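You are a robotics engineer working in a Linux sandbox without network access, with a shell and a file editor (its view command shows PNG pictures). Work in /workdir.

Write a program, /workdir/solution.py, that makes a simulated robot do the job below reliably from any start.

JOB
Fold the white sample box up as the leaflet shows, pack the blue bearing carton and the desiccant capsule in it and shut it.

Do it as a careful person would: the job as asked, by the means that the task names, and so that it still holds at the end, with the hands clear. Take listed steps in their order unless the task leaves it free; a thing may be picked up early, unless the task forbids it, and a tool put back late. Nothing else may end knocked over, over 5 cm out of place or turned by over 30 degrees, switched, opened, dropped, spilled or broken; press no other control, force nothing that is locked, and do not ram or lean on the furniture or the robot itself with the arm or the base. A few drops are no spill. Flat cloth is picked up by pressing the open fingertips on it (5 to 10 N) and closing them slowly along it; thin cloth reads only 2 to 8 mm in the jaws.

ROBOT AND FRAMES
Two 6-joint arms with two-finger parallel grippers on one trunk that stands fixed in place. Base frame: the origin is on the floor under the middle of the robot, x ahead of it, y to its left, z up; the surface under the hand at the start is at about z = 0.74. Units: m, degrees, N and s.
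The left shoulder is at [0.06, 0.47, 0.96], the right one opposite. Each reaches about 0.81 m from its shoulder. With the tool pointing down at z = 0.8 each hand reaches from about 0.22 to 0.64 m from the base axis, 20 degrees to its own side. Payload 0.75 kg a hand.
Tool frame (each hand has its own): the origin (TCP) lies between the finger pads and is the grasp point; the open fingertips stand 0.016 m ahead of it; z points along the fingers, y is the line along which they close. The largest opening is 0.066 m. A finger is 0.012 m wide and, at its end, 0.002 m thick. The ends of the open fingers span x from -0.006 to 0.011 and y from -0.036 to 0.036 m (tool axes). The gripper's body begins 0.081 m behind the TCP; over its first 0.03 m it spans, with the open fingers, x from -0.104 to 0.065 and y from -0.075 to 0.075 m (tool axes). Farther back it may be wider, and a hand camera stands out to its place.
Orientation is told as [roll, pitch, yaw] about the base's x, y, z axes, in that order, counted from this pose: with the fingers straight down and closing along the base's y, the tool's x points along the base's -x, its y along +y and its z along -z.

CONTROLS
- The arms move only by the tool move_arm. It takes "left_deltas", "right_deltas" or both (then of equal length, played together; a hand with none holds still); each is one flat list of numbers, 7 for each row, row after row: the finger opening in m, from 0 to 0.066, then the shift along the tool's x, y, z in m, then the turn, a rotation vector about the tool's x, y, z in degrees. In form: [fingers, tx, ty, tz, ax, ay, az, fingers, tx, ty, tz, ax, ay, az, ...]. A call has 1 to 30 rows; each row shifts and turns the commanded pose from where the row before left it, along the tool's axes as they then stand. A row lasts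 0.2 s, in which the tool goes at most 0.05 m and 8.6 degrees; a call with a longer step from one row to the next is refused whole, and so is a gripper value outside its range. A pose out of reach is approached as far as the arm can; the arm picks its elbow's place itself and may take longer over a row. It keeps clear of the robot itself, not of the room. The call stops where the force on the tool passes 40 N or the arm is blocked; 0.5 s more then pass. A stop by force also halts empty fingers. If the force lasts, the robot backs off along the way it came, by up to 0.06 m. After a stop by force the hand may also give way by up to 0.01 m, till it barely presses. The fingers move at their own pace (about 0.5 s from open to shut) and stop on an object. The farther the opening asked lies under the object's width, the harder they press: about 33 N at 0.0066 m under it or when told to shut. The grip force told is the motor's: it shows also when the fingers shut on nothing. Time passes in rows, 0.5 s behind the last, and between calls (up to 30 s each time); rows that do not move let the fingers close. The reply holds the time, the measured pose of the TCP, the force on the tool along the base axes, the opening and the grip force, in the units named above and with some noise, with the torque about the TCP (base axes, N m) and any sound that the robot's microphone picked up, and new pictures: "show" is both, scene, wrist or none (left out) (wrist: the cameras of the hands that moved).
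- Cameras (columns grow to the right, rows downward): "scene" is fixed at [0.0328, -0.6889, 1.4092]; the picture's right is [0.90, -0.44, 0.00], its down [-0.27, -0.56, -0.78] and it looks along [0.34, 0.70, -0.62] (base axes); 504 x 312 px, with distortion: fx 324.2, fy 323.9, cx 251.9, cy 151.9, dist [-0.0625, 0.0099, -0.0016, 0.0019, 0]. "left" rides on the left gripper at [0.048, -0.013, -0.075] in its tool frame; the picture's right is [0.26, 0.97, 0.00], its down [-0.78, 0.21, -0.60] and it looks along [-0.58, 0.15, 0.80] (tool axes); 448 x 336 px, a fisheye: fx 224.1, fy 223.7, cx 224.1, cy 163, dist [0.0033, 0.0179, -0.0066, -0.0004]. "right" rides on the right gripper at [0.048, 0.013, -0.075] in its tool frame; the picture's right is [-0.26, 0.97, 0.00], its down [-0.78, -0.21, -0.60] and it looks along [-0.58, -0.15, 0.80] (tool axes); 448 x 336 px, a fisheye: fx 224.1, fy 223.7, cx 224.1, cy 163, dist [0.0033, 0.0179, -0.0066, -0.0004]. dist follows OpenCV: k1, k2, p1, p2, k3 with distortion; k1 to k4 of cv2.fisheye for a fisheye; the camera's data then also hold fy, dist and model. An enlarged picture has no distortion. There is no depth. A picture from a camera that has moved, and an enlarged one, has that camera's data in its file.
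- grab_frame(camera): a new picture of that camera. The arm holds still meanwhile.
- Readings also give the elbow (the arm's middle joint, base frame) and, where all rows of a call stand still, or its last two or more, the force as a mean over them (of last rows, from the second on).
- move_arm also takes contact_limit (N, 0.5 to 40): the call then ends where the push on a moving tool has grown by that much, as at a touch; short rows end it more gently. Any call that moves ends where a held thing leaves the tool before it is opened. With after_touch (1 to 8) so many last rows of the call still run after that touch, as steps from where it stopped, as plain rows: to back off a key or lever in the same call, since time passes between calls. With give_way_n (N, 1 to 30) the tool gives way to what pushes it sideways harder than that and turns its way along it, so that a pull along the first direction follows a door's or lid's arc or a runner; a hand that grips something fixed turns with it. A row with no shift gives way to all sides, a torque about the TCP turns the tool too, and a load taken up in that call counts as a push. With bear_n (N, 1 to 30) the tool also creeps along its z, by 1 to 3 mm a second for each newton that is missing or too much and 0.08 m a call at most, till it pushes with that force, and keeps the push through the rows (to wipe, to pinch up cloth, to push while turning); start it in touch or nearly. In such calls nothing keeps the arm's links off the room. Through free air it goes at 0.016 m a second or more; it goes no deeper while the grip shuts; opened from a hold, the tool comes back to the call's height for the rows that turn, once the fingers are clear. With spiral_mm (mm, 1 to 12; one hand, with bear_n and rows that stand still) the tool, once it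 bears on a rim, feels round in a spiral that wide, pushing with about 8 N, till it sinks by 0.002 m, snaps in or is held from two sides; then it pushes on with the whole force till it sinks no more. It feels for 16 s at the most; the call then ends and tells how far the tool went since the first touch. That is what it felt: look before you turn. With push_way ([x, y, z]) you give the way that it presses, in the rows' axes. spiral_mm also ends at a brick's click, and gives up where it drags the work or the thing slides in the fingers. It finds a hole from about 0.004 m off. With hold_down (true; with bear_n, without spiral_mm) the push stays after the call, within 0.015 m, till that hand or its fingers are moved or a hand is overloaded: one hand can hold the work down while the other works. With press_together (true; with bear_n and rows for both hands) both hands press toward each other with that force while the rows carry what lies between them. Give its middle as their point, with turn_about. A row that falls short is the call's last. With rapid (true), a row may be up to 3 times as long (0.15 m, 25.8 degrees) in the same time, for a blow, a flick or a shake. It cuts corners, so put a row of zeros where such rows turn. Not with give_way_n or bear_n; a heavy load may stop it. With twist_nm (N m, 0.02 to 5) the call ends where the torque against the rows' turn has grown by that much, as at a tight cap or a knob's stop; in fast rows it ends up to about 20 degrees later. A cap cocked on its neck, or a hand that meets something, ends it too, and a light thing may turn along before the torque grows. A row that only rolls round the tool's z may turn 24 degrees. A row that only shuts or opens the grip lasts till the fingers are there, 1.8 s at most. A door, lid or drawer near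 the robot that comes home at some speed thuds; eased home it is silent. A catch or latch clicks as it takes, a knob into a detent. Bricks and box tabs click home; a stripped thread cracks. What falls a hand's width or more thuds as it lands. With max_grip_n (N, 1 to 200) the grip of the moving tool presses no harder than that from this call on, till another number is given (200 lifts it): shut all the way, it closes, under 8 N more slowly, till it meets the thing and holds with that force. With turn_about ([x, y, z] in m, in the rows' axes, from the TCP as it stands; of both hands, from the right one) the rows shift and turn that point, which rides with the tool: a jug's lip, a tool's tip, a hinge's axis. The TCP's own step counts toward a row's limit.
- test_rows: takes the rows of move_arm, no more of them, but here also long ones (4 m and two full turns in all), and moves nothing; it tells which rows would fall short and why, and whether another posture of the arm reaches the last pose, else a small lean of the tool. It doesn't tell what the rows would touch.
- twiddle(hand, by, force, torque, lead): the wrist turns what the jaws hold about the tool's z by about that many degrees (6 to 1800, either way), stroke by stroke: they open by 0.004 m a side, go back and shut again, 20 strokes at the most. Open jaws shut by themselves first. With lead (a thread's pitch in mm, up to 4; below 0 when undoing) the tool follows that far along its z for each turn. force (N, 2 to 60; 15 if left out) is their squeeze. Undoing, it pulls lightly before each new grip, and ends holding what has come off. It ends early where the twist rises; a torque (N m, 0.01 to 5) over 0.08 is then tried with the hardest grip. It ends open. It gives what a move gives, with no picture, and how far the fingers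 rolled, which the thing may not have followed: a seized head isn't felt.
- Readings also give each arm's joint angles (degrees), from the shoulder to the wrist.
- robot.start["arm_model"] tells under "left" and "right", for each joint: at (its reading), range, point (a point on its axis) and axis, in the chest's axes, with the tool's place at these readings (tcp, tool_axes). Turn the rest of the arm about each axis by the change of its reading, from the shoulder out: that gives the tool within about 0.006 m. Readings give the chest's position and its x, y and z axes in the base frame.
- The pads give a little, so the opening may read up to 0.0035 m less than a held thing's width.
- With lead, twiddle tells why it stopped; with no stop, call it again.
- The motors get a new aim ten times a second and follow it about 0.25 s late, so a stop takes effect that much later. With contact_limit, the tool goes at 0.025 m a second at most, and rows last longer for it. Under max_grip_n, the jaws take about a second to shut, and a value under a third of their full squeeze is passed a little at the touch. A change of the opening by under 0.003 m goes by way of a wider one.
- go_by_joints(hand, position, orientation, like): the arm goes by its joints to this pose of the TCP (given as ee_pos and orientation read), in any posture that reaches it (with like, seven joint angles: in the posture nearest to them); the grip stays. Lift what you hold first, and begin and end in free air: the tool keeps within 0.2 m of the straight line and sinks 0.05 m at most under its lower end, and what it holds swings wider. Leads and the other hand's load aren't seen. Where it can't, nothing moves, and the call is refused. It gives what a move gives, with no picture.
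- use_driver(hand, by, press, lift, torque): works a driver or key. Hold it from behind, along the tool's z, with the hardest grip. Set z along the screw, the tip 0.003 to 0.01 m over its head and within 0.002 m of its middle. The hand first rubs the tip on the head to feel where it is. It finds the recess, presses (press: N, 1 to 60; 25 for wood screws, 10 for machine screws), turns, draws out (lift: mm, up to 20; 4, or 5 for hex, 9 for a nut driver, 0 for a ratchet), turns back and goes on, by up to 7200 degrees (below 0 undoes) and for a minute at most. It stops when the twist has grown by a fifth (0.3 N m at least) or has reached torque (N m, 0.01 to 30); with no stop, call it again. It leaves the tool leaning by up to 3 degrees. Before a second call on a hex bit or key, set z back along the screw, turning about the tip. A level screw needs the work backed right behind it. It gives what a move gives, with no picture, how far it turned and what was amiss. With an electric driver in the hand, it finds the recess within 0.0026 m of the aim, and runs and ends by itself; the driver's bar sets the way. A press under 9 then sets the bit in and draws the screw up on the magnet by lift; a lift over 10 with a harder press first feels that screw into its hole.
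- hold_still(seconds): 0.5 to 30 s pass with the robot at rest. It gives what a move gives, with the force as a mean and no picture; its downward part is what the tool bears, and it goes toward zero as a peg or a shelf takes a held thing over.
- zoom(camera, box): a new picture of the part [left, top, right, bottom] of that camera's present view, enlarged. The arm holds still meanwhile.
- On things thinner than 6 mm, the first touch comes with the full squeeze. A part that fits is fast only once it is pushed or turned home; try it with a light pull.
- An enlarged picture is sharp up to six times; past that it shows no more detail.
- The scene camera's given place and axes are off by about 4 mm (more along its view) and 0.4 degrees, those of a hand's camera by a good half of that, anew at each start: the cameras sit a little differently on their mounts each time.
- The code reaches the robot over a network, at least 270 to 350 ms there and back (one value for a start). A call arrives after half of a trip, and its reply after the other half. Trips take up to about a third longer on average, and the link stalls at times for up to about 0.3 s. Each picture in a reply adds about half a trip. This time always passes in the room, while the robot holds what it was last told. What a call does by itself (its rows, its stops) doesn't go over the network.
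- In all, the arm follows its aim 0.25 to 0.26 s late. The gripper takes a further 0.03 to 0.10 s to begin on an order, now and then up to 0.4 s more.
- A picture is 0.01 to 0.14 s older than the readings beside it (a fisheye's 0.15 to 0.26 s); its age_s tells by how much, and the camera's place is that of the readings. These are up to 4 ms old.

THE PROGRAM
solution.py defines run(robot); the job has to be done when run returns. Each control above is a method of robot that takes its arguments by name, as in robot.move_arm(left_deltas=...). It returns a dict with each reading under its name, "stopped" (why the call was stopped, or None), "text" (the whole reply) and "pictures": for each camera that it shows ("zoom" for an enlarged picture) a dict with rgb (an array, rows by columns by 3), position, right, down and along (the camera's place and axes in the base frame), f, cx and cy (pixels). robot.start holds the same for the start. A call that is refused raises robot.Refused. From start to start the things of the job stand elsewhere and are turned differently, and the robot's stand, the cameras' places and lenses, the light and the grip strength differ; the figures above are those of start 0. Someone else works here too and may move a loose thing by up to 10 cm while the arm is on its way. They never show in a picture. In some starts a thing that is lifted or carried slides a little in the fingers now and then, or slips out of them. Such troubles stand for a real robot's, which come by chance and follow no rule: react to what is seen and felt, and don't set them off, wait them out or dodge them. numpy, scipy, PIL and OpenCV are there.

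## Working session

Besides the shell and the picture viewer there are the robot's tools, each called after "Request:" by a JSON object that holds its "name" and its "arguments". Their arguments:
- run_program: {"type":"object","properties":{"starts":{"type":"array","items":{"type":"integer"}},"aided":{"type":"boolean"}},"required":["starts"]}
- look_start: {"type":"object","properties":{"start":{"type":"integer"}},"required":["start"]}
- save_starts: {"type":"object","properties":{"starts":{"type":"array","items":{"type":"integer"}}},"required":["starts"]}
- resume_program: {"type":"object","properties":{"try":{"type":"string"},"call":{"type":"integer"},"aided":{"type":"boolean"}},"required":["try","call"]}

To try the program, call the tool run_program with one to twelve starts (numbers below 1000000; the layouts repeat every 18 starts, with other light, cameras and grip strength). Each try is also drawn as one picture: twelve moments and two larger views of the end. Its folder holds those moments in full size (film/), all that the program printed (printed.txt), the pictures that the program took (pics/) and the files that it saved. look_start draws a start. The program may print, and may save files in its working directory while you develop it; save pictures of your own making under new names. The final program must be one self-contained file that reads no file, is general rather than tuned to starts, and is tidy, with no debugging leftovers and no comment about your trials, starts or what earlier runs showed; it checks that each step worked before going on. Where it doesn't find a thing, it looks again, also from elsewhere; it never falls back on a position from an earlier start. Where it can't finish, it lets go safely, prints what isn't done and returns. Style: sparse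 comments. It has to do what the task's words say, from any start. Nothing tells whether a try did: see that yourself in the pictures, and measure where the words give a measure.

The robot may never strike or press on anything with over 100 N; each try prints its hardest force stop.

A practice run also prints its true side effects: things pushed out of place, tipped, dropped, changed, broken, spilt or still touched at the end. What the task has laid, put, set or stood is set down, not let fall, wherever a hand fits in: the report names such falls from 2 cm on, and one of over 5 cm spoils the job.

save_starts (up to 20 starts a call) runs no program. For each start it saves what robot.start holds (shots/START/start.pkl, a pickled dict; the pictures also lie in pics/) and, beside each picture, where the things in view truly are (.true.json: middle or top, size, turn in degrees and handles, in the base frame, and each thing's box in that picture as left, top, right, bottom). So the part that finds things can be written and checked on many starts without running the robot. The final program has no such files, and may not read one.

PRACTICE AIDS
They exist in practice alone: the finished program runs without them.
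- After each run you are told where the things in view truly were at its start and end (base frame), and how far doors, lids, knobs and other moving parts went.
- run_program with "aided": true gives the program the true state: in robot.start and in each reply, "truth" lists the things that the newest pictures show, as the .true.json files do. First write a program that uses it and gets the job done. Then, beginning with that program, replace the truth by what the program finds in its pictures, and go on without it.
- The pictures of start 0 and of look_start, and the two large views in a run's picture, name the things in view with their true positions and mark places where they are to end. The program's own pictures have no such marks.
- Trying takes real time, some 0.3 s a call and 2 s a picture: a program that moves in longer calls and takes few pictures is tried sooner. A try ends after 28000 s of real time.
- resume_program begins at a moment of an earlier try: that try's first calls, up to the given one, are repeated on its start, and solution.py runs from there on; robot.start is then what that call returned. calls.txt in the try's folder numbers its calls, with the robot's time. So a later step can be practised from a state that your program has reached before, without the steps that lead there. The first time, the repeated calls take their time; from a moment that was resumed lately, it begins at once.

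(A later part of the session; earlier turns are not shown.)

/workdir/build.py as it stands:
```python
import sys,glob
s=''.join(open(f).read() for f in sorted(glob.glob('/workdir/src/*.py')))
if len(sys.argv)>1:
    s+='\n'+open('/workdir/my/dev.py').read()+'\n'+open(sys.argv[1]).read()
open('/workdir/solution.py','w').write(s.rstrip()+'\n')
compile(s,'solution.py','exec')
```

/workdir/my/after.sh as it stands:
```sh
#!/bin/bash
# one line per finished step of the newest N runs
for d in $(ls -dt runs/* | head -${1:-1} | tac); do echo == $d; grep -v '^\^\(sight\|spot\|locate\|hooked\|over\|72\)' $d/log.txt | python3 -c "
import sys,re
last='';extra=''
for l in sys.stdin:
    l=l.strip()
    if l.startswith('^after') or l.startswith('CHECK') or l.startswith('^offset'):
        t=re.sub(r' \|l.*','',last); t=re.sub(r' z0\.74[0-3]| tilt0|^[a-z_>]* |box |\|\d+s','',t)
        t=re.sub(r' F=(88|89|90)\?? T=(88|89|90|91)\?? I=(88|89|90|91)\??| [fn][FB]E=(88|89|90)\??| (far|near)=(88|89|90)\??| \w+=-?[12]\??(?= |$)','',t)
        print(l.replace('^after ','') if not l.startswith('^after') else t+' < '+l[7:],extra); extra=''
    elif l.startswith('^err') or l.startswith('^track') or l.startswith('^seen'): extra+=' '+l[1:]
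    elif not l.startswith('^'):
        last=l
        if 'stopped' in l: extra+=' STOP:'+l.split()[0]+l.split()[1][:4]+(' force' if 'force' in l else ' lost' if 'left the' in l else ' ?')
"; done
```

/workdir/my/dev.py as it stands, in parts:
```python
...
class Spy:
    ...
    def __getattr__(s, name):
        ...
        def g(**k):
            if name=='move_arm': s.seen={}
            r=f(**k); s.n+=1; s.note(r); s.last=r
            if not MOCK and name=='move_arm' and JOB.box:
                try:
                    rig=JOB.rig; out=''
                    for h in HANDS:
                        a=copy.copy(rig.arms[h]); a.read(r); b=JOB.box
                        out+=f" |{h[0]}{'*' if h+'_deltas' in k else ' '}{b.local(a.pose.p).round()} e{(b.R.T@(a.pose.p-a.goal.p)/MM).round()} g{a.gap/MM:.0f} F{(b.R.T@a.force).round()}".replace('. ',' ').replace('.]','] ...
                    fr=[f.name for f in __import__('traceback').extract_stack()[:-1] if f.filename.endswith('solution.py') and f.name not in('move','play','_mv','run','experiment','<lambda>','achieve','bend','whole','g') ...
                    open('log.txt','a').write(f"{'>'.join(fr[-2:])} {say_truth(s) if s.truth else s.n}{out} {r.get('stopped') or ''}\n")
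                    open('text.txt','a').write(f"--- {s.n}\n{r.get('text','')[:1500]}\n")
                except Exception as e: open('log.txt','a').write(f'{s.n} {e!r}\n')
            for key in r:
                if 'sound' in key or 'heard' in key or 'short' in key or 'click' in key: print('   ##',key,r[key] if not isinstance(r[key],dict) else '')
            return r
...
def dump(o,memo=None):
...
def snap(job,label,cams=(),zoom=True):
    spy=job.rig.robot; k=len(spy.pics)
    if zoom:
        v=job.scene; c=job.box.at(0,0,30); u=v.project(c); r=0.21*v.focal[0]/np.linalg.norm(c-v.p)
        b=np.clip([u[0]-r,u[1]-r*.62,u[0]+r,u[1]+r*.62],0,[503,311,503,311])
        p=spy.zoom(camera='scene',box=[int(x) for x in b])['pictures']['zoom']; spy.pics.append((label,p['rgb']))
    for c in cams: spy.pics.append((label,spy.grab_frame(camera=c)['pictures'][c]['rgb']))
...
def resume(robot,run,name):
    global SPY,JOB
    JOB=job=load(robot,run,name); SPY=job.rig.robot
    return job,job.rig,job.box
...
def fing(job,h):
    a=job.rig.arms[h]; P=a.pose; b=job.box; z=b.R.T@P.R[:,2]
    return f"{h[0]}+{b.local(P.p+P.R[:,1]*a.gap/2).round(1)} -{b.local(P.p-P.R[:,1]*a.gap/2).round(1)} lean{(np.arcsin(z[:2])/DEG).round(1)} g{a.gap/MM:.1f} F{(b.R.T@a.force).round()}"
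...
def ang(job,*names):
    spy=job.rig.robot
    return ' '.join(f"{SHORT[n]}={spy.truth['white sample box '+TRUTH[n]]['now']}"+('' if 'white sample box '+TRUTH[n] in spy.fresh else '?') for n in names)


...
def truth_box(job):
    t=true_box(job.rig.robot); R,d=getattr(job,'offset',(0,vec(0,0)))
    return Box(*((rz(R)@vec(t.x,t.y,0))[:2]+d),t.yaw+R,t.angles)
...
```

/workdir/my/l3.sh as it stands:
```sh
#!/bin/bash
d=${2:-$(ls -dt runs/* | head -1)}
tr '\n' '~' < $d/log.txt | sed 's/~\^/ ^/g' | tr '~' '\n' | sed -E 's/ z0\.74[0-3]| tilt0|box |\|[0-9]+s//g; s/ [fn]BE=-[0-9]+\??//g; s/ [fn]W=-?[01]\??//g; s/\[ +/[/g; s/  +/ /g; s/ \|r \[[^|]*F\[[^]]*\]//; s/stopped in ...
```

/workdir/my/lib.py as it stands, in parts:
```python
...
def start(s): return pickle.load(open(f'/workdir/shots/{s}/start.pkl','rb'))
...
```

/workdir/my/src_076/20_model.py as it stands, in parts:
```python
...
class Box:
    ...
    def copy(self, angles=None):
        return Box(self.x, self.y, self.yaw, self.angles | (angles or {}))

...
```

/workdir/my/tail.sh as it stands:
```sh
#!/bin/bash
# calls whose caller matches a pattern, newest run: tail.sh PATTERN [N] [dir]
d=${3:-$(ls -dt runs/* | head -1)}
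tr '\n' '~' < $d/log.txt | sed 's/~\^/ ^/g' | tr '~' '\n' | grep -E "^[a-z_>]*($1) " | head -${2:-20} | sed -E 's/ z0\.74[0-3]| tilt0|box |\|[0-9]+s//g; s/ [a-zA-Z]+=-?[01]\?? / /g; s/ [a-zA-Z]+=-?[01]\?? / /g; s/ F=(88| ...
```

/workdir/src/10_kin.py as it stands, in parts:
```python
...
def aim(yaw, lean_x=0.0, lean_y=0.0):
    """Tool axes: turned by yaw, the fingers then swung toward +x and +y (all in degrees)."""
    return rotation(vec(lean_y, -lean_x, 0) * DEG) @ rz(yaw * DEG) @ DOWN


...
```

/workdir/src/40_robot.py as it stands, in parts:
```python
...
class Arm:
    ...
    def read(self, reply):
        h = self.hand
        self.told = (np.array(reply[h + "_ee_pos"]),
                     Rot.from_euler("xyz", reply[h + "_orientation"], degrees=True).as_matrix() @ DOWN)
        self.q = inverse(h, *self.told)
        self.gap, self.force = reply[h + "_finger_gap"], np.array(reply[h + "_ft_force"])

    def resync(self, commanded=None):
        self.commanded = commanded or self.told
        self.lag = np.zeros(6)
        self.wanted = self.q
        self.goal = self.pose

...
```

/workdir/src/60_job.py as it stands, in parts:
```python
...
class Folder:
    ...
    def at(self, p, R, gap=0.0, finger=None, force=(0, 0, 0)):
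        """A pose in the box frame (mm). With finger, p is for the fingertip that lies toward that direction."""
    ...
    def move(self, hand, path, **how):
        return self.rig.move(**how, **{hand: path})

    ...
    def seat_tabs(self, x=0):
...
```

```bash
cd /workdir; my/tail.sh 'roll_front|pinch_front|seat_tabs' 14; my/after.sh 1; cat runs/082*/printed.txt | tail
```

```text
roll_front [259] 0.353 -0.063 1.1 F=80 T=10 I=17 far=82 near=87 |l*[-0 97 62] e[-0 1 -1] g52 F[-8 9 6] 
roll_front [260] 0.353 -0.064 1.1 F=87 T=85 I=44 |l*[-0 77 36] e[-0 4 -7] g30 F[-2 4 11] ^top
roll_front [261] 0.353 -0.064 1.1 F=90 T=98 I=51 fFE=91 nFE=91 |l*[0 68 15] e[0 -0 -1] g31 F[-10 14 5] ^down
pinch_front [262] 0.353 -0.064 1.1 F=89 T=90 I=73 |l*[0 73 13] e[0 -5 3] g21 F[10 -18 -1] ^pinched
pinch_front [263] 0.354 -0.064 1.1 F=82 T=57 I=46 far=86 near=87 |l*[2 63 5] e[2 1 -2] g44 F[-5 9 6] 
pinch_front [264] 0.352 -0.062 1.7 F=73 T=33 I=80 far=85 fFE=87 near=87 |l*[-2 74 4] e[-2 -5 -3] g41 F[15 -26 -9] ^pinched
pinch_front [265] 0.352 -0.062 1.7 F=83 T=42 I=38 far=84 near=87 |l*[3 66 11] e[3 4 -3] g43 F[-11 21 6] 
pinch_front [266] 0.352 -0.062 1.7 F=63 T=25 I=76 far=83 fFE=85 near=87 |l*[2 84 6] e[2 6 -8] g39 F[13 -18 -9] ^pinched
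pinch_front [267] 0.352 -0.062 1.7 F=61 T=40 I=41 far=83 fFE=84 near=87 |l*[1 76 41] e[1 4 -9] g66 F[-0 -0 -8] 
roll_front [278] 0.354 -0.060 1.7 F=90 T=48 I=41 far=82 fFE=83? near=87 |l*[6 70 36] e[6 7 -2] g52 F[-10 17 11] 
roll_front [279] 0.357 -0.062 1.1 F=85 T=65 I=49 far=86 fFE=83? near=87 |l*[7 75 41] e[7 1 -2] g29 F[-1 1 5] STOP row 6 the held
roll_front [280] 0.357 -0.062 1.1 F=86 T=64 I=66 far=87 fFE=83? near=87 |l*[4 78 37] e[4 4 -5] g30 F[4 -3 1] |r*[2 -44 3] e[2 1 0] g0 F[5 5 14] ^top
roll_front [281] 0.357 -0.062 1.1 F=87 T=70 I=83 fFE=83? |l*[-5 69 7] e[-5 0 -8] g31 F[-10 16 4] ^down
pinch_front [282] 0.357 -0.063 0.6 F=90 T=70 I=110 fFE=83? |l*[-3 78 3] e[-3 -1 -7] g8 F[12 -19 0] ^pinched
== runs/082_start11
[271] 0.352 -0.061 1.7 F=50 T=40 I=41 far=83 fFE=83 fBE=-23 near=87 nBE=-36 < roll the front wall till its tabs click 
[287] 0.357 -0.063 0.6 F=52 T=50 I=64 far=85 fFE=83? fBE=-23 near=87 nBE=-36 < roll the front wall till its tabs click  STOP:roll>roll_front[279 lost
[295] 0.357 -0.064 0.6 F=52 T=49 I=64 far=85 fFE=83 fBE=-23 near=87 nBE=-36 < roll the front wall till its tabs click 
[305] 0.358 -0.062 0.6 F=51 T=49 I=64 far=84 fFE=83? fBE=-23 near=87 nBE=-36 < roll the front wall till its tabs click 
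trying to roll the front wall till its tabs click: the inner wall does not come home
trying to roll the front wall till its tabs click: a fingertip would be under the table
trying to roll the front wall till its tabs click: a fingertip would be under the table
achieve:1138 < front_rolled:1316 < whole:1542 < experiment:1546 < run:1457 Unfinished('roll the front wall till its tabs click')
```

```bash
cd /workdir; my/l3.sh 60 | sed -n '16,26p'; grep -A12 -- '--- 28[23]$' runs/082_start11/text.txt | cut -c1-300 | head -50
```

```text
hold_floor>hold [276] 0.354 -0.060 1.7 F=50 T=40 I=41 far=83 fFE=83? near=87 nFE=89 |l [-81 109 158] e[1 1 -2] g66 F[7 -8 -2] |r*[-0 -44 3] e[-0 1 -0] g0 F[-6 -5 25] 
roll_front>go [277] 0.354 -0.060 1.7 F=50 T=40 I=41 far=83 fFE=83? near=87 nFE=89 |l*[-0 160 73] e[-0 -3 2] g52 F[3 -3 4] 
roll>roll_front [278] 0.354 -0.060 1.7 F=90 T=48 I=41 far=82 fFE=83? near=87 nFE=90 |l*[6 70 36] e[6 7 -2] g52 F[-10 17 11] 
roll>roll_front [279] 0.357 -0.062 1.1 F=85 T=65 I=49 far=86 fFE=83? near=87 nFE=89 |l*[7 75 41] e[7 1 -2] g29 F[-1 1 5] STOP row 6 the held
roll>roll_front [280] 0.357 -0.062 1.1 F=86 T=64 I=66 far=87 fFE=83? near=87 nFE=89 |l*[4 78 37] e[4 4 -5] g30 F[4 -3 1] |r*[2 -44 3] e[2 1 0] g0 F[5 5 14] ^top
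roll>roll_front [281] 0.357 -0.062 1.1 F=87 T=70 I=83 far=89 fFE=83? near=89 nFE=89 |l*[-5 69 7] e[-5 0 -8] g31 F[-10 16 4] ^down
roll>pinch_front [282] 0.357 -0.063 0.6 F=90 T=70 I=110 far=88 fFE=83? near=88 nFE=90 |l*[-3 78 3] e[-3 -1 -7] g8 F[12 -19 0] ^pinched
roll>pinch_front [283] 0.357 -0.063 0.6 F=90 T=70 I=109 far=88 fFE=83? near=88 nFE=90 |l*[-2 71 56] e[-2 2 -10] g30 F[-0 -0 -7] 
seat_tabs>go [284] 0.357 -0.063 0.6 F=90 T=70 I=109 far=88 fFE=83? near=88 nFE=90 |l*[-4 76 54] e[-4 -0 -8] g0 F[7 -13 4] 
roll>seat_tabs [285] 0.357 -0.063 0.6 F=90 T=70 I=109 far=88 fFE=83? near=88 nFE=90 |l*[-4 76 54] e[-4 -0 2] g0 F[-6 8 38] ^seated
roll>seat_tabs [286] 0.357 -0.063 0.6 F=90 T=70 I=109 far=88 fFE=83? near=88 nFE=90 |l*[-1 78 62] e[-1 1 -8] g0 F[1 -2 -7] 
--- 282
clock: 642.0
left_ee_pos: [0.3531, 0.0193, 0.7586]
left_orientation: [2.0, 0.0, -2.0]
left_ft_force: [12.1, -19.2, 0.0]
left_mean force: [10.04, -15.87, -0.04]
left_torque: [0.37, 0.22, -0.1]
left_finger_gap: 0.0082
left_gripper_force: 17.9
left_joint angles: [57.4, 53.0, 0.0, 63.6, -1.2, 65.1, 55.8]
left_elbow: [0.209, 0.2396, 1.0891]
right_ee_pos: [0.3641, -0.1168, 0.7581]
right_orientation: [30.1, -2.4, -1.3]
--
--- 283
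clock: 643.9
left_ee_pos: [0.3547, 0.0118, 0.8119]
left_orientation: [2.8, 0.5, -1.2]
left_ft_force: [-0.1, -0.4, -7.2]
left_torque: [-0.2, -0.22, -0.02]
left_finger_gap: 0.0303
left_gripper_force: 0.0
left_joint angles: [57.7, 50.3, 0.0, 58.0, -1.2, 74.3, 56.7]
left_elbow: [0.2054, 0.244, 1.1062]
right_ee_pos: [0.3641, -0.1169, 0.7581]
right_orientation: [30.1, -2.4, -1.3]
right_ft_force: [3.2, 4.2, 16.9]
```

View /workdir/runs/082_start11/film.png

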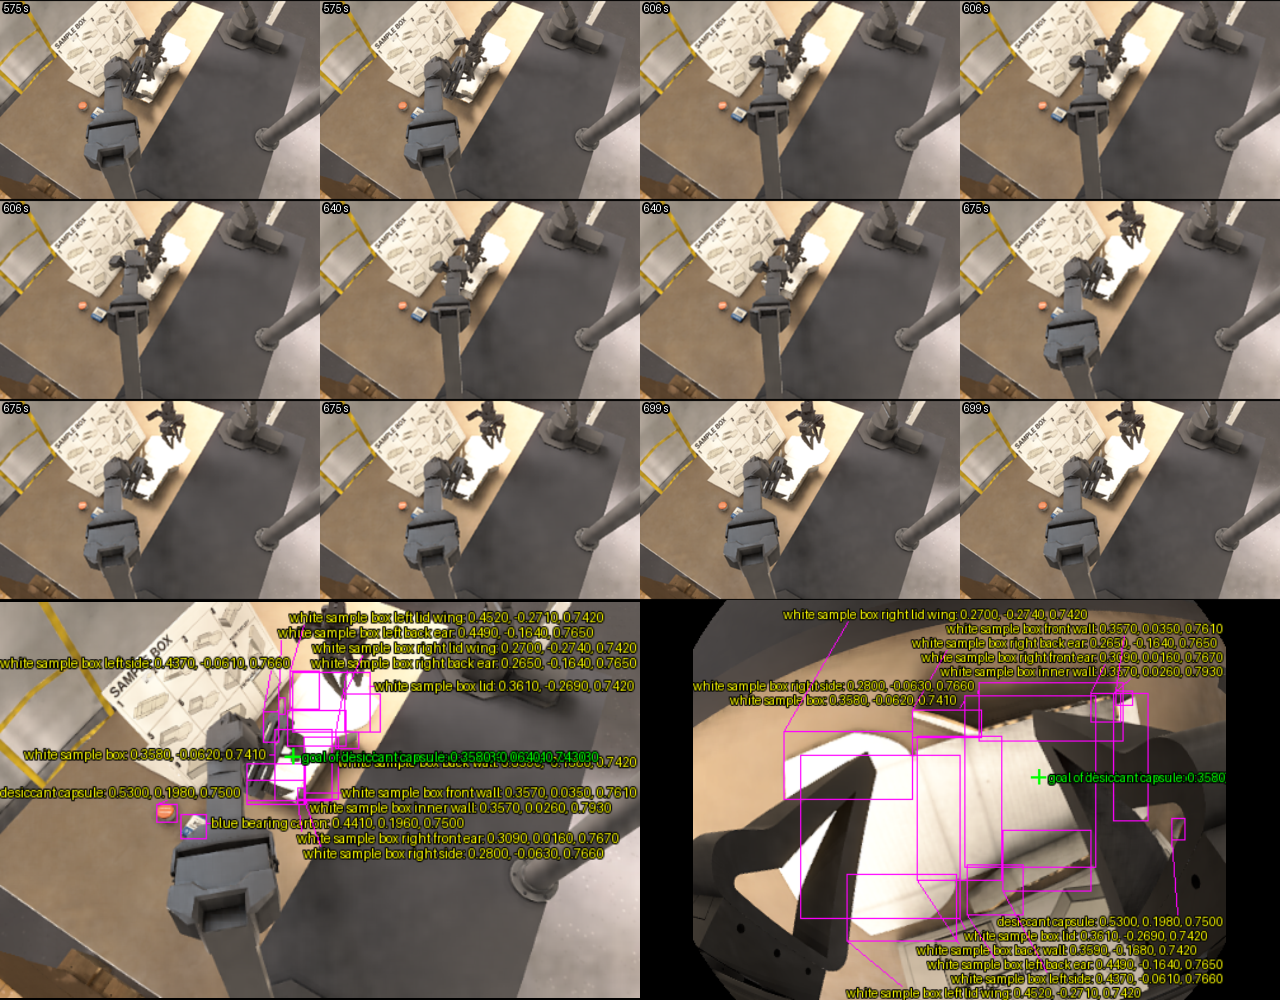

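```bash
cd /workdir; cat > my/e3.py <<'E'
def experiment(robot):
    for rows in ([0.03,0,0,0,0,0,0],[0.03,0,0,1.0,0,0,0],[0.03,0,0,-0.1,0,0,0,0.03,-1.0,0,0,0,0,0]):
        r=robot.test_rows(left_deltas=rows)
        print({k:v for k,v in r.items() if k not in('pictures','truth')})
    print([k for k in robot.start]); print(robot.start['text'][:1500])
E
python3 build.py my/e3.py; grep -A28 -- '--- 279$' runs/082_start11/text.txt | cut -c1-400
```

```text
--- 279
clock: 633.4
left_ee_pos: [0.3546, 0.0222, 0.791]
left_orientation: [-45.1, -2.5, -2.1]
left_ft_force: [-1.0, 1.4, 4.8]
left_torque: [0.19, -0.18, 0.1]
left_finger_gap: 0.029
left_gripper_force: 1.6
left_joint angles: [46.2, 37.7, 0.0, 102.0, 82.6, 29.4, -28.8]
left_elbow: [0.2202, 0.3009, 1.1591]
right_ee_pos: [0.3643, -0.1157, 0.7591]
right_orientation: [30.6, -2.0, -0.5]
right_ft_force: [0.6, 0.4, 1.3]
right_torque: [-0.11, -0.14, 0.02]
right_finger_gap: 0.0
right_gripper_force: 16.7
right_joint angles: [40.4, 33.9, 0.0, 110.8, 60.3, 24.8, -13.3]
right_elbow: [0.2266, -0.3299, 1.179]
left joints allow a turn about the tool's z of: [140.0, -200.0]
chest position: [0.0001, 0.0, 0.96]
chest axes: [[1.0, 0.0, 0.0], [0.0, 1.0, 0.0], [0.0, 0.0, 1.0]]
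stopped in row 6 (left hand): the held thing left the tool; the commanded pose is now the measured one
--- 280
clock: 635.5
left_ee_pos: [0.352, 0.0247, 0.7877]
left_orientation: [-40.2, -2.4, -2.3]
left_ft_force: [4.3, -3.0, 0.6]
left_torque: [-0.26, 0.28, -0.05]
left_finger_gap: 0.0297
```

Request:
{"name": "resume_program", "arguments": {"try": "078_start11", "call": 257, "aided": false}}

```text
start 11: the program ran to its end; ended at 577 s after 3 calls; force stops 0; side effects: sample box is still touched; picture: runs/083_start11/film.png
truly, at the start (base frame, m): white sample box middle [0.308, -0.089, 0.741], turned 149.0 degrees; blue bearing carton middle [0.284, 0.296, 0.75], turned -74.0 degrees; white sample box inside top [0.307, -0.091, 0.743], turned 149.0 degrees; desiccant capsule middle [0.35, 0.212, 0.75], turned 27.0 degrees; white sample box inner wall middle [0.391, 0.049, 0.741], turned to 0.0 degrees (shut 90.0, open 0.0); white sample box right front ear middle [0.277, 0.055, 0.741], turned to -0.0 degrees (shut 90.0, open 0.0); white sample box left side middle [0.395, -0.141, 0.741], turned to -0.0 degrees (shut 90.0, open 0.0); white sample box wall top middle [0.377, 0.026, 0.741], turned to -0.0 degrees (shut 90.0, open 0.0); white sample box front wall middle [0.363, 0.002, 0.741], turned to -0.0 degrees (shut 90.0, open 0.0); white sample box back wall middle [0.254, -0.18, 0.741], turned to -0.0 degrees (shut 90.0, open 0.0); white sample box left front ear middle [0.45, -0.049, 0.741], turned to -0.0 degrees (shut 90.0, open 0.0); white sample box left back ear middle [0.341, -0.232, 0.741], turned to 0.0 degrees (shut 90.0, open 0.0); leaflet middle [0.589, -0.087, 0.873], turned -91.0 degrees; white sample box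 right side middle [0.221, -0.037, 0.741], turned to -0.0 degrees (shut 90.0, open 0.0); white sample box right back ear middle [0.167, -0.128, 0.741], turned to 0.0 degrees (shut 90.0, open 0.0); white sample box lid middle [0.202, -0.267, 0.741], turned to 0.0 degrees (shut 90.0, open 0.0)
truly, at the end (base frame, m): white sample box middle [0.353, -0.063, 0.741], turned -179.0 degrees; blue bearing carton middle [0.441, 0.196, 0.75], turned 1.0 degrees; white sample box inside top [0.353, -0.065, 0.743], turned -179.0 degrees; desiccant capsule middle [0.53, 0.198, 0.75], turned 27.0 degrees; white sample box back wall middle [0.355, -0.169, 0.741], turned to 0.2 degrees (shut 90.0, open 0.0); white sample box left side middle [0.433, -0.062, 0.766], turned to 82.7 degrees (shut 90.0, open 0.0); white sample box right side middle [0.275, -0.064, 0.766], turned to 87.0 degrees (shut 90.0, open 0.0); white sample box left back ear middle [0.445, -0.165, 0.764], turned to -22.9 degrees (shut 90.0, open 0.0); white sample box right back ear middle [0.261, -0.165, 0.765], turned to -36.3 degrees (shut 90.0, open 0.0); white sample box inner wall middle [0.351, 0.067, 0.803], turned to 16.0 degrees (shut 90.0, open 0.0); white sample box right front ear middle [0.303, 0.014, 0.768], turned to 89.8 degrees (shut 90.0, open 0.0); white sample box left front ear middle [0.403, 0.02, 0.77], turned to 82.7 degrees (shut 90.0, open 0.0); white sample box front wall middle [0.351, 0.036, 0.759], turned to 43.6 degrees (shut 90.0, open 0.0); white sample box lid middle [0.356, -0.27, 0.742], turned to -0.2 degrees (shut 90.0, open 0.0); white sample box wall top middle [0.351, 0.056, 0.778], turned to 8.1 degrees (shut 90.0, open 0.0); white sample box left lid wing middle [0.447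, -0.272, 0.742], turned to 0.1 degrees (shut 90.0, open 0.0)
truly, parts that move: white sample box inner wall turns from 90 (shut) to 0 (open) degrees: 0 at the start, 0 to 16 on the way, 16 at the end; white sample box right front ear turns from 90 (shut) to 0 (open) degrees: -0 at the start, -0 to 89.8 on the way, 89.8 at the end; white sample box left side turns from 90 (shut) to 0 (open) degrees: -0 at the start, -0 to 82.7 on the way, 82.7 at the end; white sample box wall top turns from 90 (shut) to 0 (open) degrees: -0 at the start, -0 to 8.1 on the way, 8.1 at the end; white sample box front wall turns from 90 (shut) to 0 (open) degrees: -0 at the start, -0 to 43.6 on the way, 43.6 at the end; white sample box back wall turns from 90 (shut) to 0 (open) degrees: -0 at the start, -0 to 0.2 on the way, 0.2 at the end; white sample box left front ear turns from 90 (shut) to 0 (open) degrees: -0 at the start, -0 to 82.7 on the way, 82.7 at the end; white sample box left back ear turns from 90 (shut) to 0 (open) degrees: 0 at the start, -22.9 to 0 on the way, -22.9 at the end
{'stopped': None, 'text': 'every row is in reach', 'every row is in reach': ''}
{'stopped': None, 'text': "left hand would fall short: row 1 (row 1: the arm would meet the robot's body; short by 0.802 m and 0.0 degrees; no clear posture reaches the last pose from here)", 'left hand would fall short': "row 1 (row 1: the arm would meet the robot's body; short by 0.802 m and 0.0 degrees; no clear posture reaches the last pose from here)"}
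{'stopped': None, 'text': 'left hand would fall short: row 2 (row 2: the arm is stretched; short by 0.825 m and 0.0 degrees; no clear posture reaches the last pose from here)', 'left hand would fall short': 'row 2 (row 2: the arm is stretched; short by 0.825 m and 0.0 degrees; no clear posture reaches the last pose from here)'}
['stopped', 'text', 'clock', 'left_ee_pos', 'left_orientation', 'left_ft_force', 'left_torque', 'left_finger_gap', 'left_gripper_force', 'left_joint angles', 'left_elbow', 'right_ee_pos', 'right_orientation', 'right_ft_force', 'right_torque', 'right_finger_gap', 'right_gripper_force', 'right_joint angles', 'right_elbow', 'chest position', 'chest axes', 'taken', 'pictures', 'arm_model']
taken
```

```bash
cd /workdir; cat $(ls -dt runs/* | head -1)/printed.txt | cut -c1-900
```

```text
{'stopped': None, 'text': 'every row is in reach', 'every row is in reach': ''}
{'stopped': None, 'text': "left hand would fall short: row 1 (row 1: the arm would meet the robot's body; short by 0.802 m and 0.0 degrees; no clear posture reaches the last pose from here)", 'left hand would fall short': "row 1 (row 1: the arm would meet the robot's body; short by 0.802 m and 0.0 degrees; no clear posture reaches the last pose from here)"}
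{'stopped': None, 'text': 'left hand would fall short: row 2 (row 2: the arm is stretched; short by 0.825 m and 0.0 degrees; no clear posture reaches the last pose from here)', 'left hand would fall short': 'row 2 (row 2: the arm is stretched; short by 0.825 m and 0.0 degrees; no clear posture reaches the last pose from here)'}
['stopped', 'text', 'clock', 'left_ee_pos', 'left_orientation', 'left_ft_force', 'left_torque', 'left_finger_gap', 'left_gripper_force', 'left_joint angles', 'left_elbow', 'right_ee_pos', 'right_orientation', 'right_ft_force', 'right_torque', 'right_finger_gap', 'right_gripper_force', 'right_joint angles', 'right_elbow', 'chest position', 'chest axes', 'taken', 'pictures', 'arm_model']
taken
```

```bash
cd /workdir; ls runs/077_start4 | head -30; head -c 900 runs/077_start4/calls.txt; echo; sed -n 1,40p my/hys2.py
```

```text
calls.txt
ck_clear.pkl
ck_place.pkl
ck_survey.pkl
film
film.png
log.txt
look_000.pkl
look_001.pkl
look_002.pkl
look_003.pkl
look_004.pkl
look_005.pkl
look_006.pkl
look_007.pkl
look_008.pkl
look_009.pkl
look_010.pkl
look_011.pkl
look_012.pkl
look_013.pkl
look_014.pkl
look_015.pkl
look_016.pkl
look_017.pkl
look_018.pkl
look_019.pkl
look_020.pkl
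look_021.pkl
look_022.pkl
1 3.3 s move_arm
2 5.6 s move_arm
3 5.9 s grab_frame
4 6.5 s zoom
5 8.6 s move_arm
6 8.9 s grab_frame
7 12.0 s move_arm
8 12.4 s grab_frame
9 16.2 s move_arm
10 16.5 s grab_frame
11 20.5 s move_arm
12 20.9 s grab_frame
13 24.3 s move_arm
14 24.6 s grab_frame
15 27.8 s move_arm
16 28.1 s grab_frame
17 30.9 s move_arm
18 34.4 s move_arm
19 34.7 s grab_frame
20 38.0 s move_arm
21 38.4 s grab_frame
22 42.4 s move_arm
23 42.8 s grab_frame
24 46.1 s move_arm
25 46.5 s grab_frame
26 49.6 s move_arm
27 50.0 s grab_frame
28 53.5 s move_arm
29 55.4 s move_arm
30 55.8 s grab_frame
31 58.2 s move_arm
32 58.6 s grab_frame
33 62.0 s move_arm
34 62.4 s grab_frame
35 65.1 s move_arm
36 66.7 s move_arm
37 71.2 s move_arm
38 73.3 s move_arm
39 76.2 s move_arm
40 76.6 s grab_frame
41 81.6 s move_arm
42 82.0 s grab_frame
43 86.8 s move_arm
44 87.2 s grab_frame
45 89.8 s move_arm
46 91.5 s move_arm
47 95.8 s
import sys,pickle; sys.path.insert(0,'/workdir/my')
from kin import *
np.set_printoptions(suppress=True,precision=2,linewidth=200,sign=' ',floatmode='fixed')
for s in (10,8):
  st,log=pickle.load(open(f'/workdir/runs/006_start{s}/log.pkl','rb'))
  for h in ('right','left'):
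    D=[]
    for l in log:
        if l[0]!=h: continue
        if isinstance(l[1],str):
            r=l[2]; e=ik(h,*pose(r,h))-q1
            p,R,ax,pt=fk(h,q1,True); J=np.c_[np.cross(ax,p-pt),ax].T
            D.append((e,J,np.r_[r[h+'_ft_force'],r[h+'_torque']]))
        else: q1=ik(h,*l[2])
    for name,f in [('6x6',lambda J:np.linalg.inv(J.T)[:3]),('3x6',lambda J:np.linalg.pinv(J[:3].T))]:
        A=np.concatenate([np.c_[f(J)*e,f(J)] for e,J,w in D]); b=np.concatenate([w[:3] for e,J,w in D])
        x=np.linalg.lstsq(A,b,rcond=None)[0]; print(s,h,name,x,(A@x-b).std(),b.std())
```

```bash
cd /workdir; python3 - <<'E'
s=open('my/dev.py').read()
s=s.replace("""                    fr=[f.name""","""                    pickle.dump((s.n,r.get('stopped'),{h:(a.commanded,a.sag.copy(),a.lag.copy(),h+'_deltas' in k) for h,a in rig.arms.items()},{n:v for n,v in r.items() if n not in('pictures','truth','text')}),open('wrench.pkl','ab'))
                    fr=[f.name""")
open('my/dev.py','w').write(s)
E
cat > my/e3.py <<'E'
def experiment(robot):
    job,rig,box=resume(robot,'078','front'); SPY.n=283
    for a in rig.arms.values(): a.read(robot.start); a.resync()
    job.box=truth_box(job)
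    def st(l): print(l,ang(job,'front','top','inner','far front ear','near front ear'),fing(job,'left'),rig.clicks)
    def pose(gap,z,f=0): return job.at((0, 83.5 - max(gap, 10) / 2, z), aim(0), gap,force=(0,0,-f))
    st('start')
    job.move('left',pose(30,75),rest=1)
    for _ in range(2):
        rig.left.sag+=rig.left.q-rig.left.wanted
        job.move('left',[pose(30,85),pose(30,70)],rest=1); st('free')
    snap(job,'a',['left'],False)
    job.move('left',[pose(22,16)],step=10); job.move('left',[pose(0,16)],rest=2); st('pinch')
    for f in (8,16):
        job.move('left',pose(0,16,f),rest=2); st(f)
    job.move('left',pose(7,16,10),rest=3); st('g7')
    job.move('left',pose(11,16,0),rest=3); st('g11')
    job.move('left',[pose(30,16),pose(30,66)],step=15); st('open')
    job.seat_tabs(); st('seated')
E
python3 build.py my/e3.py
```

```text
(no output)
```

Request:
{"name": "resume_program", "arguments": {"try": "082_start11", "call": 26, "aided": true}}

```text
start 11: the program ran to its end; ended at 77 s after 14 calls; force stops 0; side effects: none; picture: runs/084_start11/film.png
truly, at the start (base frame, m): white sample box middle [0.308, -0.089, 0.741], turned 149.0 degrees; blue bearing carton middle [0.284, 0.296, 0.75], turned -74.0 degrees; white sample box inside top [0.307, -0.091, 0.743], turned 149.0 degrees; desiccant capsule middle [0.35, 0.212, 0.75], turned 27.0 degrees; white sample box inner wall middle [0.391, 0.049, 0.741], turned to 0.0 degrees (shut 90.0, open 0.0); white sample box right front ear middle [0.277, 0.055, 0.741], turned to -0.0 degrees (shut 90.0, open 0.0); white sample box left side middle [0.395, -0.141, 0.741], turned to -0.0 degrees (shut 90.0, open 0.0); white sample box wall top middle [0.377,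 0.026, 0.741], turned to -0.0 degrees (shut 90.0, open 0.0); white sample box front wall middle [0.363, 0.002, 0.741], turned to -0.0 degrees (shut 90.0, open 0.0); white sample box back wall middle [0.254, -0.18, 0.741], turned to -0.0 degrees (shut 90.0, open 0.0); white sample box left front ear middle [0.45, -0.049, 0.741], turned to -0.0 degrees (shut 90.0, open 0.0); white sample box left back ear middle [0.341, -0.232, 0.741], turned to 0.0 degrees (shut 90.0, open 0.0); leaflet middle [0.589, -0.087, 0.873], turned -91.0 degrees; white sample box right side middle [0.221, -0.037, 0.741], turned to -0.0 degrees (shut 90.0, open 0.0); white sample box right back ear middle [0.167, -0.128, 0.741], turned to 0.0 degrees (shut 90.0, open 0.0); white sample box lid middle [0.202, -0.267, 0.741], turned to 0.0 degrees (shut 90.0, open 0.0)
truly, at the end (base frame, m): white sample box middle [0.307, -0.091, 0.742], turned 149.0 degrees; blue bearing carton middle [0.284, 0.296, 0.75], turned -74.0 degrees; white sample box inside top [0.307, -0.092, 0.743], turned 149.0 degrees; desiccant capsule middle [0.35, 0.212, 0.75], turned 27.0 degrees; white sample box front wall middle [0.362, 0.0, 0.742], turned to 0.1 degrees (shut 90.0, open 0.0); white sample box wall top middle [0.377, 0.024, 0.742], turned to 0.0 degrees (shut 90.0, open 0.0); white sample box inner wall middle [0.391, 0.048, 0.742], turned to 0.0 degrees (shut 90.0, open 0.0); white sample box right front ear middle [0.276, 0.053, 0.742], turned to 0.2 degrees (shut 90.0, open 0.0); white sample box left front ear middle [0.449, -0.051, 0.742], turned to 0.0 degrees (shut 90.0, open 0.0); white sample box right side middle [0.221, -0.039, 0.742], turned to 0.0 degrees (shut 90.0, open 0.0); white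 sample box left side middle [0.394, -0.143, 0.742], turned to 0.0 degrees (shut 90.0, open 0.0); white sample box back wall middle [0.253, -0.182, 0.742], turned to -0.0 degrees (shut 90.0, open 0.0); white sample box left back ear middle [0.339, -0.234, 0.742], turned to -0.0 degrees (shut 90.0, open 0.0); white sample box left lid wing middle [0.277, -0.318, 0.741], turned to 0.0 degrees (shut 90.0, open 0.0); white sample box right back ear middle [0.166, -0.13, 0.742], turned to 0.0 degrees (shut 90.0, open 0.0); leaflet middle [0.589, -0.087, 0.873], turned -91.0 degrees
truly, parts that move: white sample box inner wall turns from 90 (shut) to 0 (open) degrees: 0 at the start, 0 to 0 on the way, 0 at the end; white sample box right front ear turns from 90 (shut) to 0 (open) degrees: -0 at the start, -0 to 0.2 on the way, 0.2 at the end; white sample box left side turns from 90 (shut) to 0 (open) degrees: -0 at the start, -0 to -0 on the way, 0 at the end; white sample box wall top turns from 90 (shut) to 0 (open) degrees: -0 at the start, -0 to -0 on the way, 0 at the end; white sample box front wall turns from 90 (shut) to 0 (open) degrees: -0 at the start, -0 to 0.1 on the way, 0.1 at the end; white sample box back wall turns from 90 (shut) to 0 (open) degrees: -0 at the start, -0 to -0 on the way, -0 at the end; white sample box left front ear turns from 90 (shut) to 0 (open) degrees: -0 at the start, -0 to -0 on the way, 0 at the end; white sample box left back ear turns from 90 (shut) to 0 (open) degrees: 0 at the start, 0 to 0 on the way, -0 at the end
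start F=-0.0 T=-0.0 I=0.0 fFE=-0.0 nFE=-0.0 l+[-85.4 158.6 147.4] -[-70.   95.9 133.7] lean[15.9 15.6] g66.0 F[-11.   8.  -0.] 0
free F=-0.0 T=-0.0 I=0.0 fFE=-0.0 nFE=-0.0 l+[ 1.4 80.9 69.5] -[ 1.2 50.7 69.5] lean[-0.  -0.1] g30.2 F[ 5. -2.  4.] 0
free F=-0.0 T=-0.0 I=0.0 fFE=-0.0 nFE=-0.0 l+[-1.  84.3 64. ] -[-1.1 54.1 63.9] lean[-0.5  0.2] g30.2 F[12. -7.  1.] 0
pinch F=-0.0 T=-0.0 I=0.0 fFE=-0.0 nFE=-0.0 l+[-2.9 80.  11.4] -[-2.9 80.  11.4] lean[-0.6  0.2] g0.0 F[ 23. -13.  -6.] 0
8 F=-0.0 T=-0.0 I=0.0 fFE=-0.0 nFE=-0.0 l+[-6.1 83.3  6.1] -[-6.1 83.3  6.1] lean[-1.   0.8] g0.0 F[14. -8. -1.] 0
16 F=-0.0 T=-0.0 I=0.0 fFE=-0.0 nFE=-0.0 l+[-8.6 84.8  3.1] -[-8.6 84.8  3.1] lean[-1.4  1.1] g0.0 F[ 2. -1.  3.] 0
g7 F=0.1 T=0.0 I=0.0 fFE=0.0 nFE=0.2 l+[-8.7 88.7  3. ] -[-8.7 82.7  2.9] lean[-1.6  1.2] g6.0 F[-12.   7.   0.] 0
g11 F=0.1 T=0.0 I=0.0 fFE=0.0 nFE=0.2 l+[-3.8 87.9  9.7] -[-3.8 77.   9.6] lean[-0.8  0.6] g10.9 F[ 0.  1. -6.] 0
open F=0.1 T=0.0 I=0.0 fFE=0.0 nFE=0.2 l+[-3.2 84.9 62.4] -[-3.1 54.9 62.1] lean[-0.6  0.6] g30.0 F[ 1. -0. -8.] 0
seated F=0.1 T=0.0 I=0.0 fFE=0.0 nFE=0.2 l+[-2.5 79.1 68.1] -[-2.2 79.1 68.1] lean[-0.2  0.4] g0.3 F[ 19. -10.  -4.] 0
```

```bash
cd /workdir; head -3 runs/082_start11/calls.txt; tail -2 runs/082_start11/calls.txt; cat $(ls -dt runs/* | head -1)/printed.txt | cut -c1-250
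```

```text
1 2.1 s move_arm
2 5.1 s move_arm
3 5.4 s grab_frame
307 697.8 s grab_frame
308 698.3 s grab_frame
start F=-0.0 T=-0.0 I=0.0 fFE=-0.0 nFE=-0.0 l+[-85.4 158.6 147.4] -[-70.   95.9 133.7] lean[15.9 15.6] g66.0 F[-11.   8.  -0.] 0
free F=-0.0 T=-0.0 I=0.0 fFE=-0.0 nFE=-0.0 l+[ 1.4 80.9 69.5] -[ 1.2 50.7 69.5] lean[-0.  -0.1] g30.2 F[ 5. -2.  4.] 0
free F=-0.0 T=-0.0 I=0.0 fFE=-0.0 nFE=-0.0 l+[-1.  84.3 64. ] -[-1.1 54.1 63.9] lean[-0.5  0.2] g30.2 F[12. -7.  1.] 0
pinch F=-0.0 T=-0.0 I=0.0 fFE=-0.0 nFE=-0.0 l+[-2.9 80.  11.4] -[-2.9 80.  11.4] lean[-0.6  0.2] g0.0 F[ 23. -13.  -6.] 0
8 F=-0.0 T=-0.0 I=0.0 fFE=-0.0 nFE=-0.0 l+[-6.1 83.3  6.1] -[-6.1 83.3  6.1] lean[-1.   0.8] g0.0 F[14. -8. -1.] 0
16 F=-0.0 T=-0.0 I=0.0 fFE=-0.0 nFE=-0.0 l+[-8.6 84.8  3.1] -[-8.6 84.8  3.1] lean[-1.4  1.1] g0.0 F[ 2. -1.  3.] 0
g7 F=0.1 T=0.0 I=0.0 fFE=0.0 nFE=0.2 l+[-8.7 88.7  3. ] -[-8.7 82.7  2.9] lean[-1.6  1.2] g6.0 F[-12.   7.   0.] 0
g11 F=0.1 T=0.0 I=0.0 fFE=0.0 nFE=0.2 l+[-3.8 87.9  9.7] -[-3.8 77.   9.6] lean[-0.8  0.6] g10.9 F[ 0.  1. -6.] 0
open F=0.1 T=0.0 I=0.0 fFE=0.0 nFE=0.2 l+[-3.2 84.9 62.4] -[-3.1 54.9 62.1] lean[-0.6  0.6] g30.0 F[ 1. -0. -8.] 0
seated F=0.1 T=0.0 I=0.0 fFE=0.0 nFE=0.2 l+[-2.5 79.1 68.1] -[-2.2 79.1 68.1] lean[-0.2  0.4] g0.3 F[ 19. -10.  -4.] 0
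```

Request:
{"name": "resume_program", "arguments": {"try": "082_start11", "call": 283, "aided": true}}

```text
start 11: the program ran to its end; ended at 651 s after 5 calls; force stops 1, the hardest at 55 N; side effects: sample box is still touched; sample box roll is still touched; picture: runs/085_start11/film.png
truly, at the start (base frame, m): white sample box middle [0.308, -0.089, 0.741], turned 149.0 degrees; blue bearing carton middle [0.284, 0.296, 0.75], turned -74.0 degrees; white sample box inside top [0.307, -0.091, 0.743], turned 149.0 degrees; desiccant capsule middle [0.35, 0.212, 0.75], turned 27.0 degrees; white sample box inner wall middle [0.391, 0.049, 0.741], turned to 0.0 degrees (shut 90.0, open 0.0); white sample box right front ear middle [0.277, 0.055, 0.741], turned to -0.0 degrees (shut 90.0, open 0.0); white sample box left side middle [0.395, -0.141, 0.741], turned to -0.0 degrees (shut 90.0, open 0.0); white sample box wall top middle [0.377, 0.026, 0.741], turned to -0.0 degrees (shut 90.0, open 0.0); white sample box front wall middle [0.363, 0.002, 0.741], turned to -0.0 degrees (shut 90.0, open 0.0); white sample box back wall middle [0.254, -0.18, 0.741], turned to -0.0 degrees (shut 90.0, open 0.0); white sample box left front ear middle [0.45, -0.049, 0.741], turned to -0.0 degrees (shut 90.0, open 0.0); white sample box left back ear middle [0.341, -0.232, 0.741], turned to 0.0 degrees (shut 90.0, open 0.0); leaflet middle [0.589, -0.087, 0.873], turned -91.0 degrees; white sample box right side middle [0.221, -0.037, 0.741], turned to -0.0 degrees (shut 90.0, open 0.0); white sample box right back ear middle [0.167, -0.128, 0.741], turned to 0.0 degrees (shut 90.0, open 0.0); white sample box lid middle [0.202, -0.267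, 0.741], turned to 0.0 degrees (shut 90.0, open 0.0)
truly, at the end (base frame, m): white sample box middle [0.357, -0.064, 0.741], turned -180.0 degrees; blue bearing carton middle [0.441, 0.196, 0.75], turned 1.0 degrees; white sample box inside top [0.357, -0.066, 0.743], turned -180.0 degrees; desiccant capsule middle [0.53, 0.198, 0.75], turned 27.0 degrees; white sample box wall top middle [0.357, 0.014, 0.792], turned to 56.0 degrees (shut 90.0, open 0.0); white sample box inner wall middle [0.357, -0.009, 0.782], turned to 63.9 degrees (shut 90.0, open 0.0); white sample box front wall middle [0.357, 0.017, 0.766], turned to 90.4 degrees (shut 90.0, open 0.0); white sample box back wall middle [0.358, -0.17, 0.742], turned to 0.1 degrees (shut 90.0, open 0.0); white sample box right front ear middle [0.308, 0.013, 0.767], turned to 91.2 degrees (shut 90.0, open 0.0); white sample box left side middle [0.435, -0.063, 0.766], turned to 86.7 degrees (shut 90.0, open 0.0); white sample box right side middle [0.28, -0.065, 0.766], turned to 87.3 degrees (shut 90.0, open 0.0); white sample box left back ear middle [0.447, -0.167, 0.765], turned to -22.8 degrees (shut 90.0, open 0.0); white sample box right back ear middle [0.264, -0.165, 0.765], turned to -36.3 degrees (shut 90.0, open 0.0); white sample box lid middle [0.359, -0.271, 0.742], turned to -0.1 degrees (shut 90.0, open 0.0); white sample box left lid wing middle [0.45, -0.274, 0.742], turned to 0.1 degrees (shut 90.0, open 0.0); white sample box right lid wing middle [0.268, -0.275, 0.742], turned to 1.1 degrees (shut 90.0, open 0.0)
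truly, parts that move: white sample box inner wall turns from 90 (shut) to 0 (open) degrees: 0 at the start, 0 to 109.9 on the way, 63.9 at the end; white sample box right front ear turns from 90 (shut) to 0 (open) degrees: -0 at the start, -0 to 92.4 on the way, 91.2 at the end; white sample box left side turns from 90 (shut) to 0 (open) degrees: -0 at the start, -0 to 90.2 on the way, 86.7 at the end; white sample box wall top turns from 90 (shut) to 0 (open) degrees: -0 at the start, -0 to 97.7 on the way, 56 at the end; white sample box front wall turns from 90 (shut) to 0 (open) degrees: -0 at the start, -0 to 90.6 on the way, 90.4 at the end; white sample box back wall turns from 90 (shut) to 0 (open) degrees: -0 at the start, -0 to 0.3 on the way, 0.1 at the end; white sample box left front ear turns from 90 (shut) to 0 (open) degrees: -0 at the start, -0 to 94.9 on the way, 92.4 at the end; white sample box left back ear turns from 90 (shut) to 0 (open) degrees: 0 at the start, -22.9 to 0 on the way, -22.8 at the end
start F=89.8 T=69.5 I=109.0 fFE=89.6 nFE=89.6 l+[-8.7 87.9 56.2] -[-7.8 57.5 55.8] lean[-0.9  0.8] g30.4 F[ 0. -1. -7.] 0
free F=89.8 T=69.5 I=108.9 fFE=89.6 nFE=89.6 l+[ 0.9 82.2 73.1] -[ 0.8 51.8 73.2] lean[ 0.4 -0.4] g30.4 F[ 2. -4.  5.] 0
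free F=89.8 T=69.5 I=108.9 fFE=89.6 nFE=89.6 l+[ 0.7 82.8 69.9] -[ 0.7 52.4 69.9] lean[ 0.2 -0. ] g30.4 F[ 2. -3.  4.] 0
play:594 < move:579 < move:655 < experiment:1558 < run:1458 Trouble('stopped in row 6 (left hand): the force on the tool passed its limit at 55 N (the readings are from after the stop); the commanded pose is now the measured one')
```

```bash
cd /workdir; python3 - <<'E'
s=open('my/e3.py').read()
s=s.replace("job.at((0, 83.5 - max(gap, 10) / 2, z), aim(0), gap,force=(0,0,-f))","job.at((0, 78.4, z), aim(0), gap,force=(0,0,-f))").replace("pose(22,16)","pose(26,16)").replace("(0,16","(0,14").replace("(7,16","(7,14").replace("(11,16","(11,14")
open('my/e3.py','w').write(s)
E
python3 build.py my/e3.py
```

```text
(no output)
```

Request:
{"name": "resume_program", "arguments": {"try": "082_start11", "call": 283, "aided": true}}

```text
start 11: the program ran to its end; ended at 671 s after 14 calls; force stops 0; side effects: sample box is still touched; picture: runs/086_start11/film.png
truly, at the start (base frame, m): white sample box middle [0.308, -0.089, 0.741], turned 149.0 degrees; blue bearing carton middle [0.284, 0.296, 0.75], turned -74.0 degrees; white sample box inside top [0.307, -0.091, 0.743], turned 149.0 degrees; desiccant capsule middle [0.35, 0.212, 0.75], turned 27.0 degrees; white sample box inner wall middle [0.391, 0.049, 0.741], turned to 0.0 degrees (shut 90.0, open 0.0); white sample box right front ear middle [0.277, 0.055, 0.741], turned to -0.0 degrees (shut 90.0, open 0.0); white sample box left side middle [0.395, -0.141, 0.741], turned to -0.0 degrees (shut 90.0, open 0.0); white sample box wall top middle [0.377, 0.026, 0.741], turned to -0.0 degrees (shut 90.0, open 0.0); white sample box front wall middle [0.363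, 0.002, 0.741], turned to -0.0 degrees (shut 90.0, open 0.0); white sample box back wall middle [0.254, -0.18, 0.741], turned to -0.0 degrees (shut 90.0, open 0.0); white sample box left front ear middle [0.45, -0.049, 0.741], turned to -0.0 degrees (shut 90.0, open 0.0); white sample box left back ear middle [0.341, -0.232, 0.741], turned to 0.0 degrees (shut 90.0, open 0.0); leaflet middle [0.589, -0.087, 0.873], turned -91.0 degrees; white sample box right side middle [0.221, -0.037, 0.741], turned to -0.0 degrees (shut 90.0, open 0.0); white sample box right back ear middle [0.167, -0.128, 0.741], turned to 0.0 degrees (shut 90.0, open 0.0); white sample box lid middle [0.202, -0.267, 0.741], turned to 0.0 degrees (shut 90.0, open 0.0)
truly, at the end (base frame, m): white sample box middle [0.357, -0.063, 0.741], turned -179.0 degrees; blue bearing carton middle [0.441, 0.196, 0.75], turned 1.0 degrees; white sample box inside top [0.357, -0.065, 0.743], turned -179.0 degrees; desiccant capsule middle [0.53, 0.198, 0.75], turned 27.0 degrees; white sample box wall top middle [0.356, 0.015, 0.791], turned to 90.3 degrees (shut 90.0, open 0.0); white sample box front wall middle [0.356, 0.018, 0.766], turned to 89.4 degrees (shut 90.0, open 0.0); white sample box back wall middle [0.358, -0.17, 0.741], turned to 0.2 degrees (shut 90.0, open 0.0); white sample box inner wall middle [0.356, 0.011, 0.766], turned to 88.8 degrees (shut 90.0, open 0.0); white sample box right front ear middle [0.308, 0.014, 0.766], turned to 89.6 degrees (shut 90.0, open 0.0); white sample box left side middle [0.433, -0.063, 0.766], turned to 89.2 degrees (shut 90.0, open 0.0); white sample box right side middle [0.28, -0.064, 0.766], turned to 89.2 degrees (shut 90.0, open 0.0); white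 sample box left back ear middle [0.445, -0.166, 0.766], turned to -22.8 degrees (shut 90.0, open 0.0); white sample box right back ear middle [0.265, -0.165, 0.766], turned to -36.3 degrees (shut 90.0, open 0.0); white sample box lid middle [0.359, -0.271, 0.742], turned to -0.2 degrees (shut 90.0, open 0.0); white sample box left lid wing middle [0.45, -0.273, 0.742], turned to 0.1 degrees (shut 90.0, open 0.0); white sample box right lid wing middle [0.268, -0.275, 0.742], turned to 1.1 degrees (shut 90.0, open 0.0)
truly, parts that move: white sample box inner wall turns from 90 (shut) to 0 (open) degrees: 0 at the start, 0 to 111.2 on the way, 88.8 at the end; white sample box right front ear turns from 90 (shut) to 0 (open) degrees: -0 at the start, -0 to 89.7 on the way, 89.6 at the end; white sample box left side turns from 90 (shut) to 0 (open) degrees: -0 at the start, -0 to 89.2 on the way, 89.2 at the end; white sample box wall top turns from 90 (shut) to 0 (open) degrees: -0 at the start, -0 to 90.3 on the way, 90.3 at the end; white sample box front wall turns from 90 (shut) to 0 (open) degrees: -0 at the start, -0 to 90.1 on the way, 89.4 at the end; white sample box back wall turns from 90 (shut) to 0 (open) degrees: -0 at the start, -0 to 0.2 on the way, 0.2 at the end; white sample box left front ear turns from 90 (shut) to 0 (open) degrees: -0 at the start, -0 to 89.7 on the way, 89.6 at the end; white sample box left back ear turns from 90 (shut) to 0 (open) degrees: 0 at the start, -22.9 to 0 on the way, -22.8 at the end
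start F=89.8 T=69.5 I=109.0 fFE=89.6 nFE=89.6 l+[-8.7 87.9 56.2] -[-7.8 57.5 55.8] lean[-0.9  0.8] g30.4 F[ 0. -1. -7.] 0
free F=89.8 T=69.5 I=108.9 fFE=89.6 nFE=89.6 l+[ 0.6 92.1 73.6] -[ 0.4 61.7 73.7] lean[ 0.5 -0.4] g30.4 F[ 2. -4.  5.] 0
free F=89.8 T=69.5 I=108.9 fFE=89.6 nFE=89.6 l+[ 0.4 92.8 69.6] -[ 0.3 62.4 69.6] lean[0.2 0.1] g30.4 F[ 2. -3.  4.] 0
pinch F=90.1 T=68.8 I=111.2 fFE=89.7 nFE=89.7 l+[ 0.5 83.5 14.7] -[ 0.5 75.1 14.7] lean[-0.   0.3] g8.4 F[-5.  8.  9.] 0
8 F=90.1 T=69.1 I=110.9 fFE=89.7 nFE=89.7 l+[ 0.6 83.5 14.7] -[ 0.6 75.1 14.7] lean[-0.   0.3] g8.4 F[-6.  9. 19.] 0
16 F=90.1 T=74.8 I=105.5 fFE=89.7 nFE=89.7 l+[ 0.7 83.5 13.8] -[ 0.7 75.  13.8] lean[0.1 0.2] g8.5 F[ 4. -9. 28.] 0
   ## heard click, click
g7 F=89.6 T=81.9 I=98.6 fFE=89.6 nFE=89.6 l+[-2.3 84.1  3. ] -[-2.3 75.1  2.9] lean[-0.3  0.6] g9.0 F[ 3. -6.  9.] 2
g11 F=89.6 T=81.4 I=99.0 fFE=89.6 nFE=89.6 l+[-1.8 86.   2.7] -[-1.9 74.7  2.6] lean[-0.5  0.7] g11.3 F[  6. -10.  -2.] 2
open F=89.5 T=80.7 I=98.3 fFE=89.6 nFE=89.6 l+[ 0.7 95.8 61. ] -[ 0.6 65.3 60.8] lean[-0.3  0.5] g30.5 F[ 2. -3. -7.] 2
seated F=89.4 T=90.3 I=88.8 fFE=89.6 nFE=89.6 l+[-0.2 77.6 65.9] -[-0.2 77.6 65.9] lean[-0.3  0.4] g0.0 F[-0. -1. -8.] 2
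```

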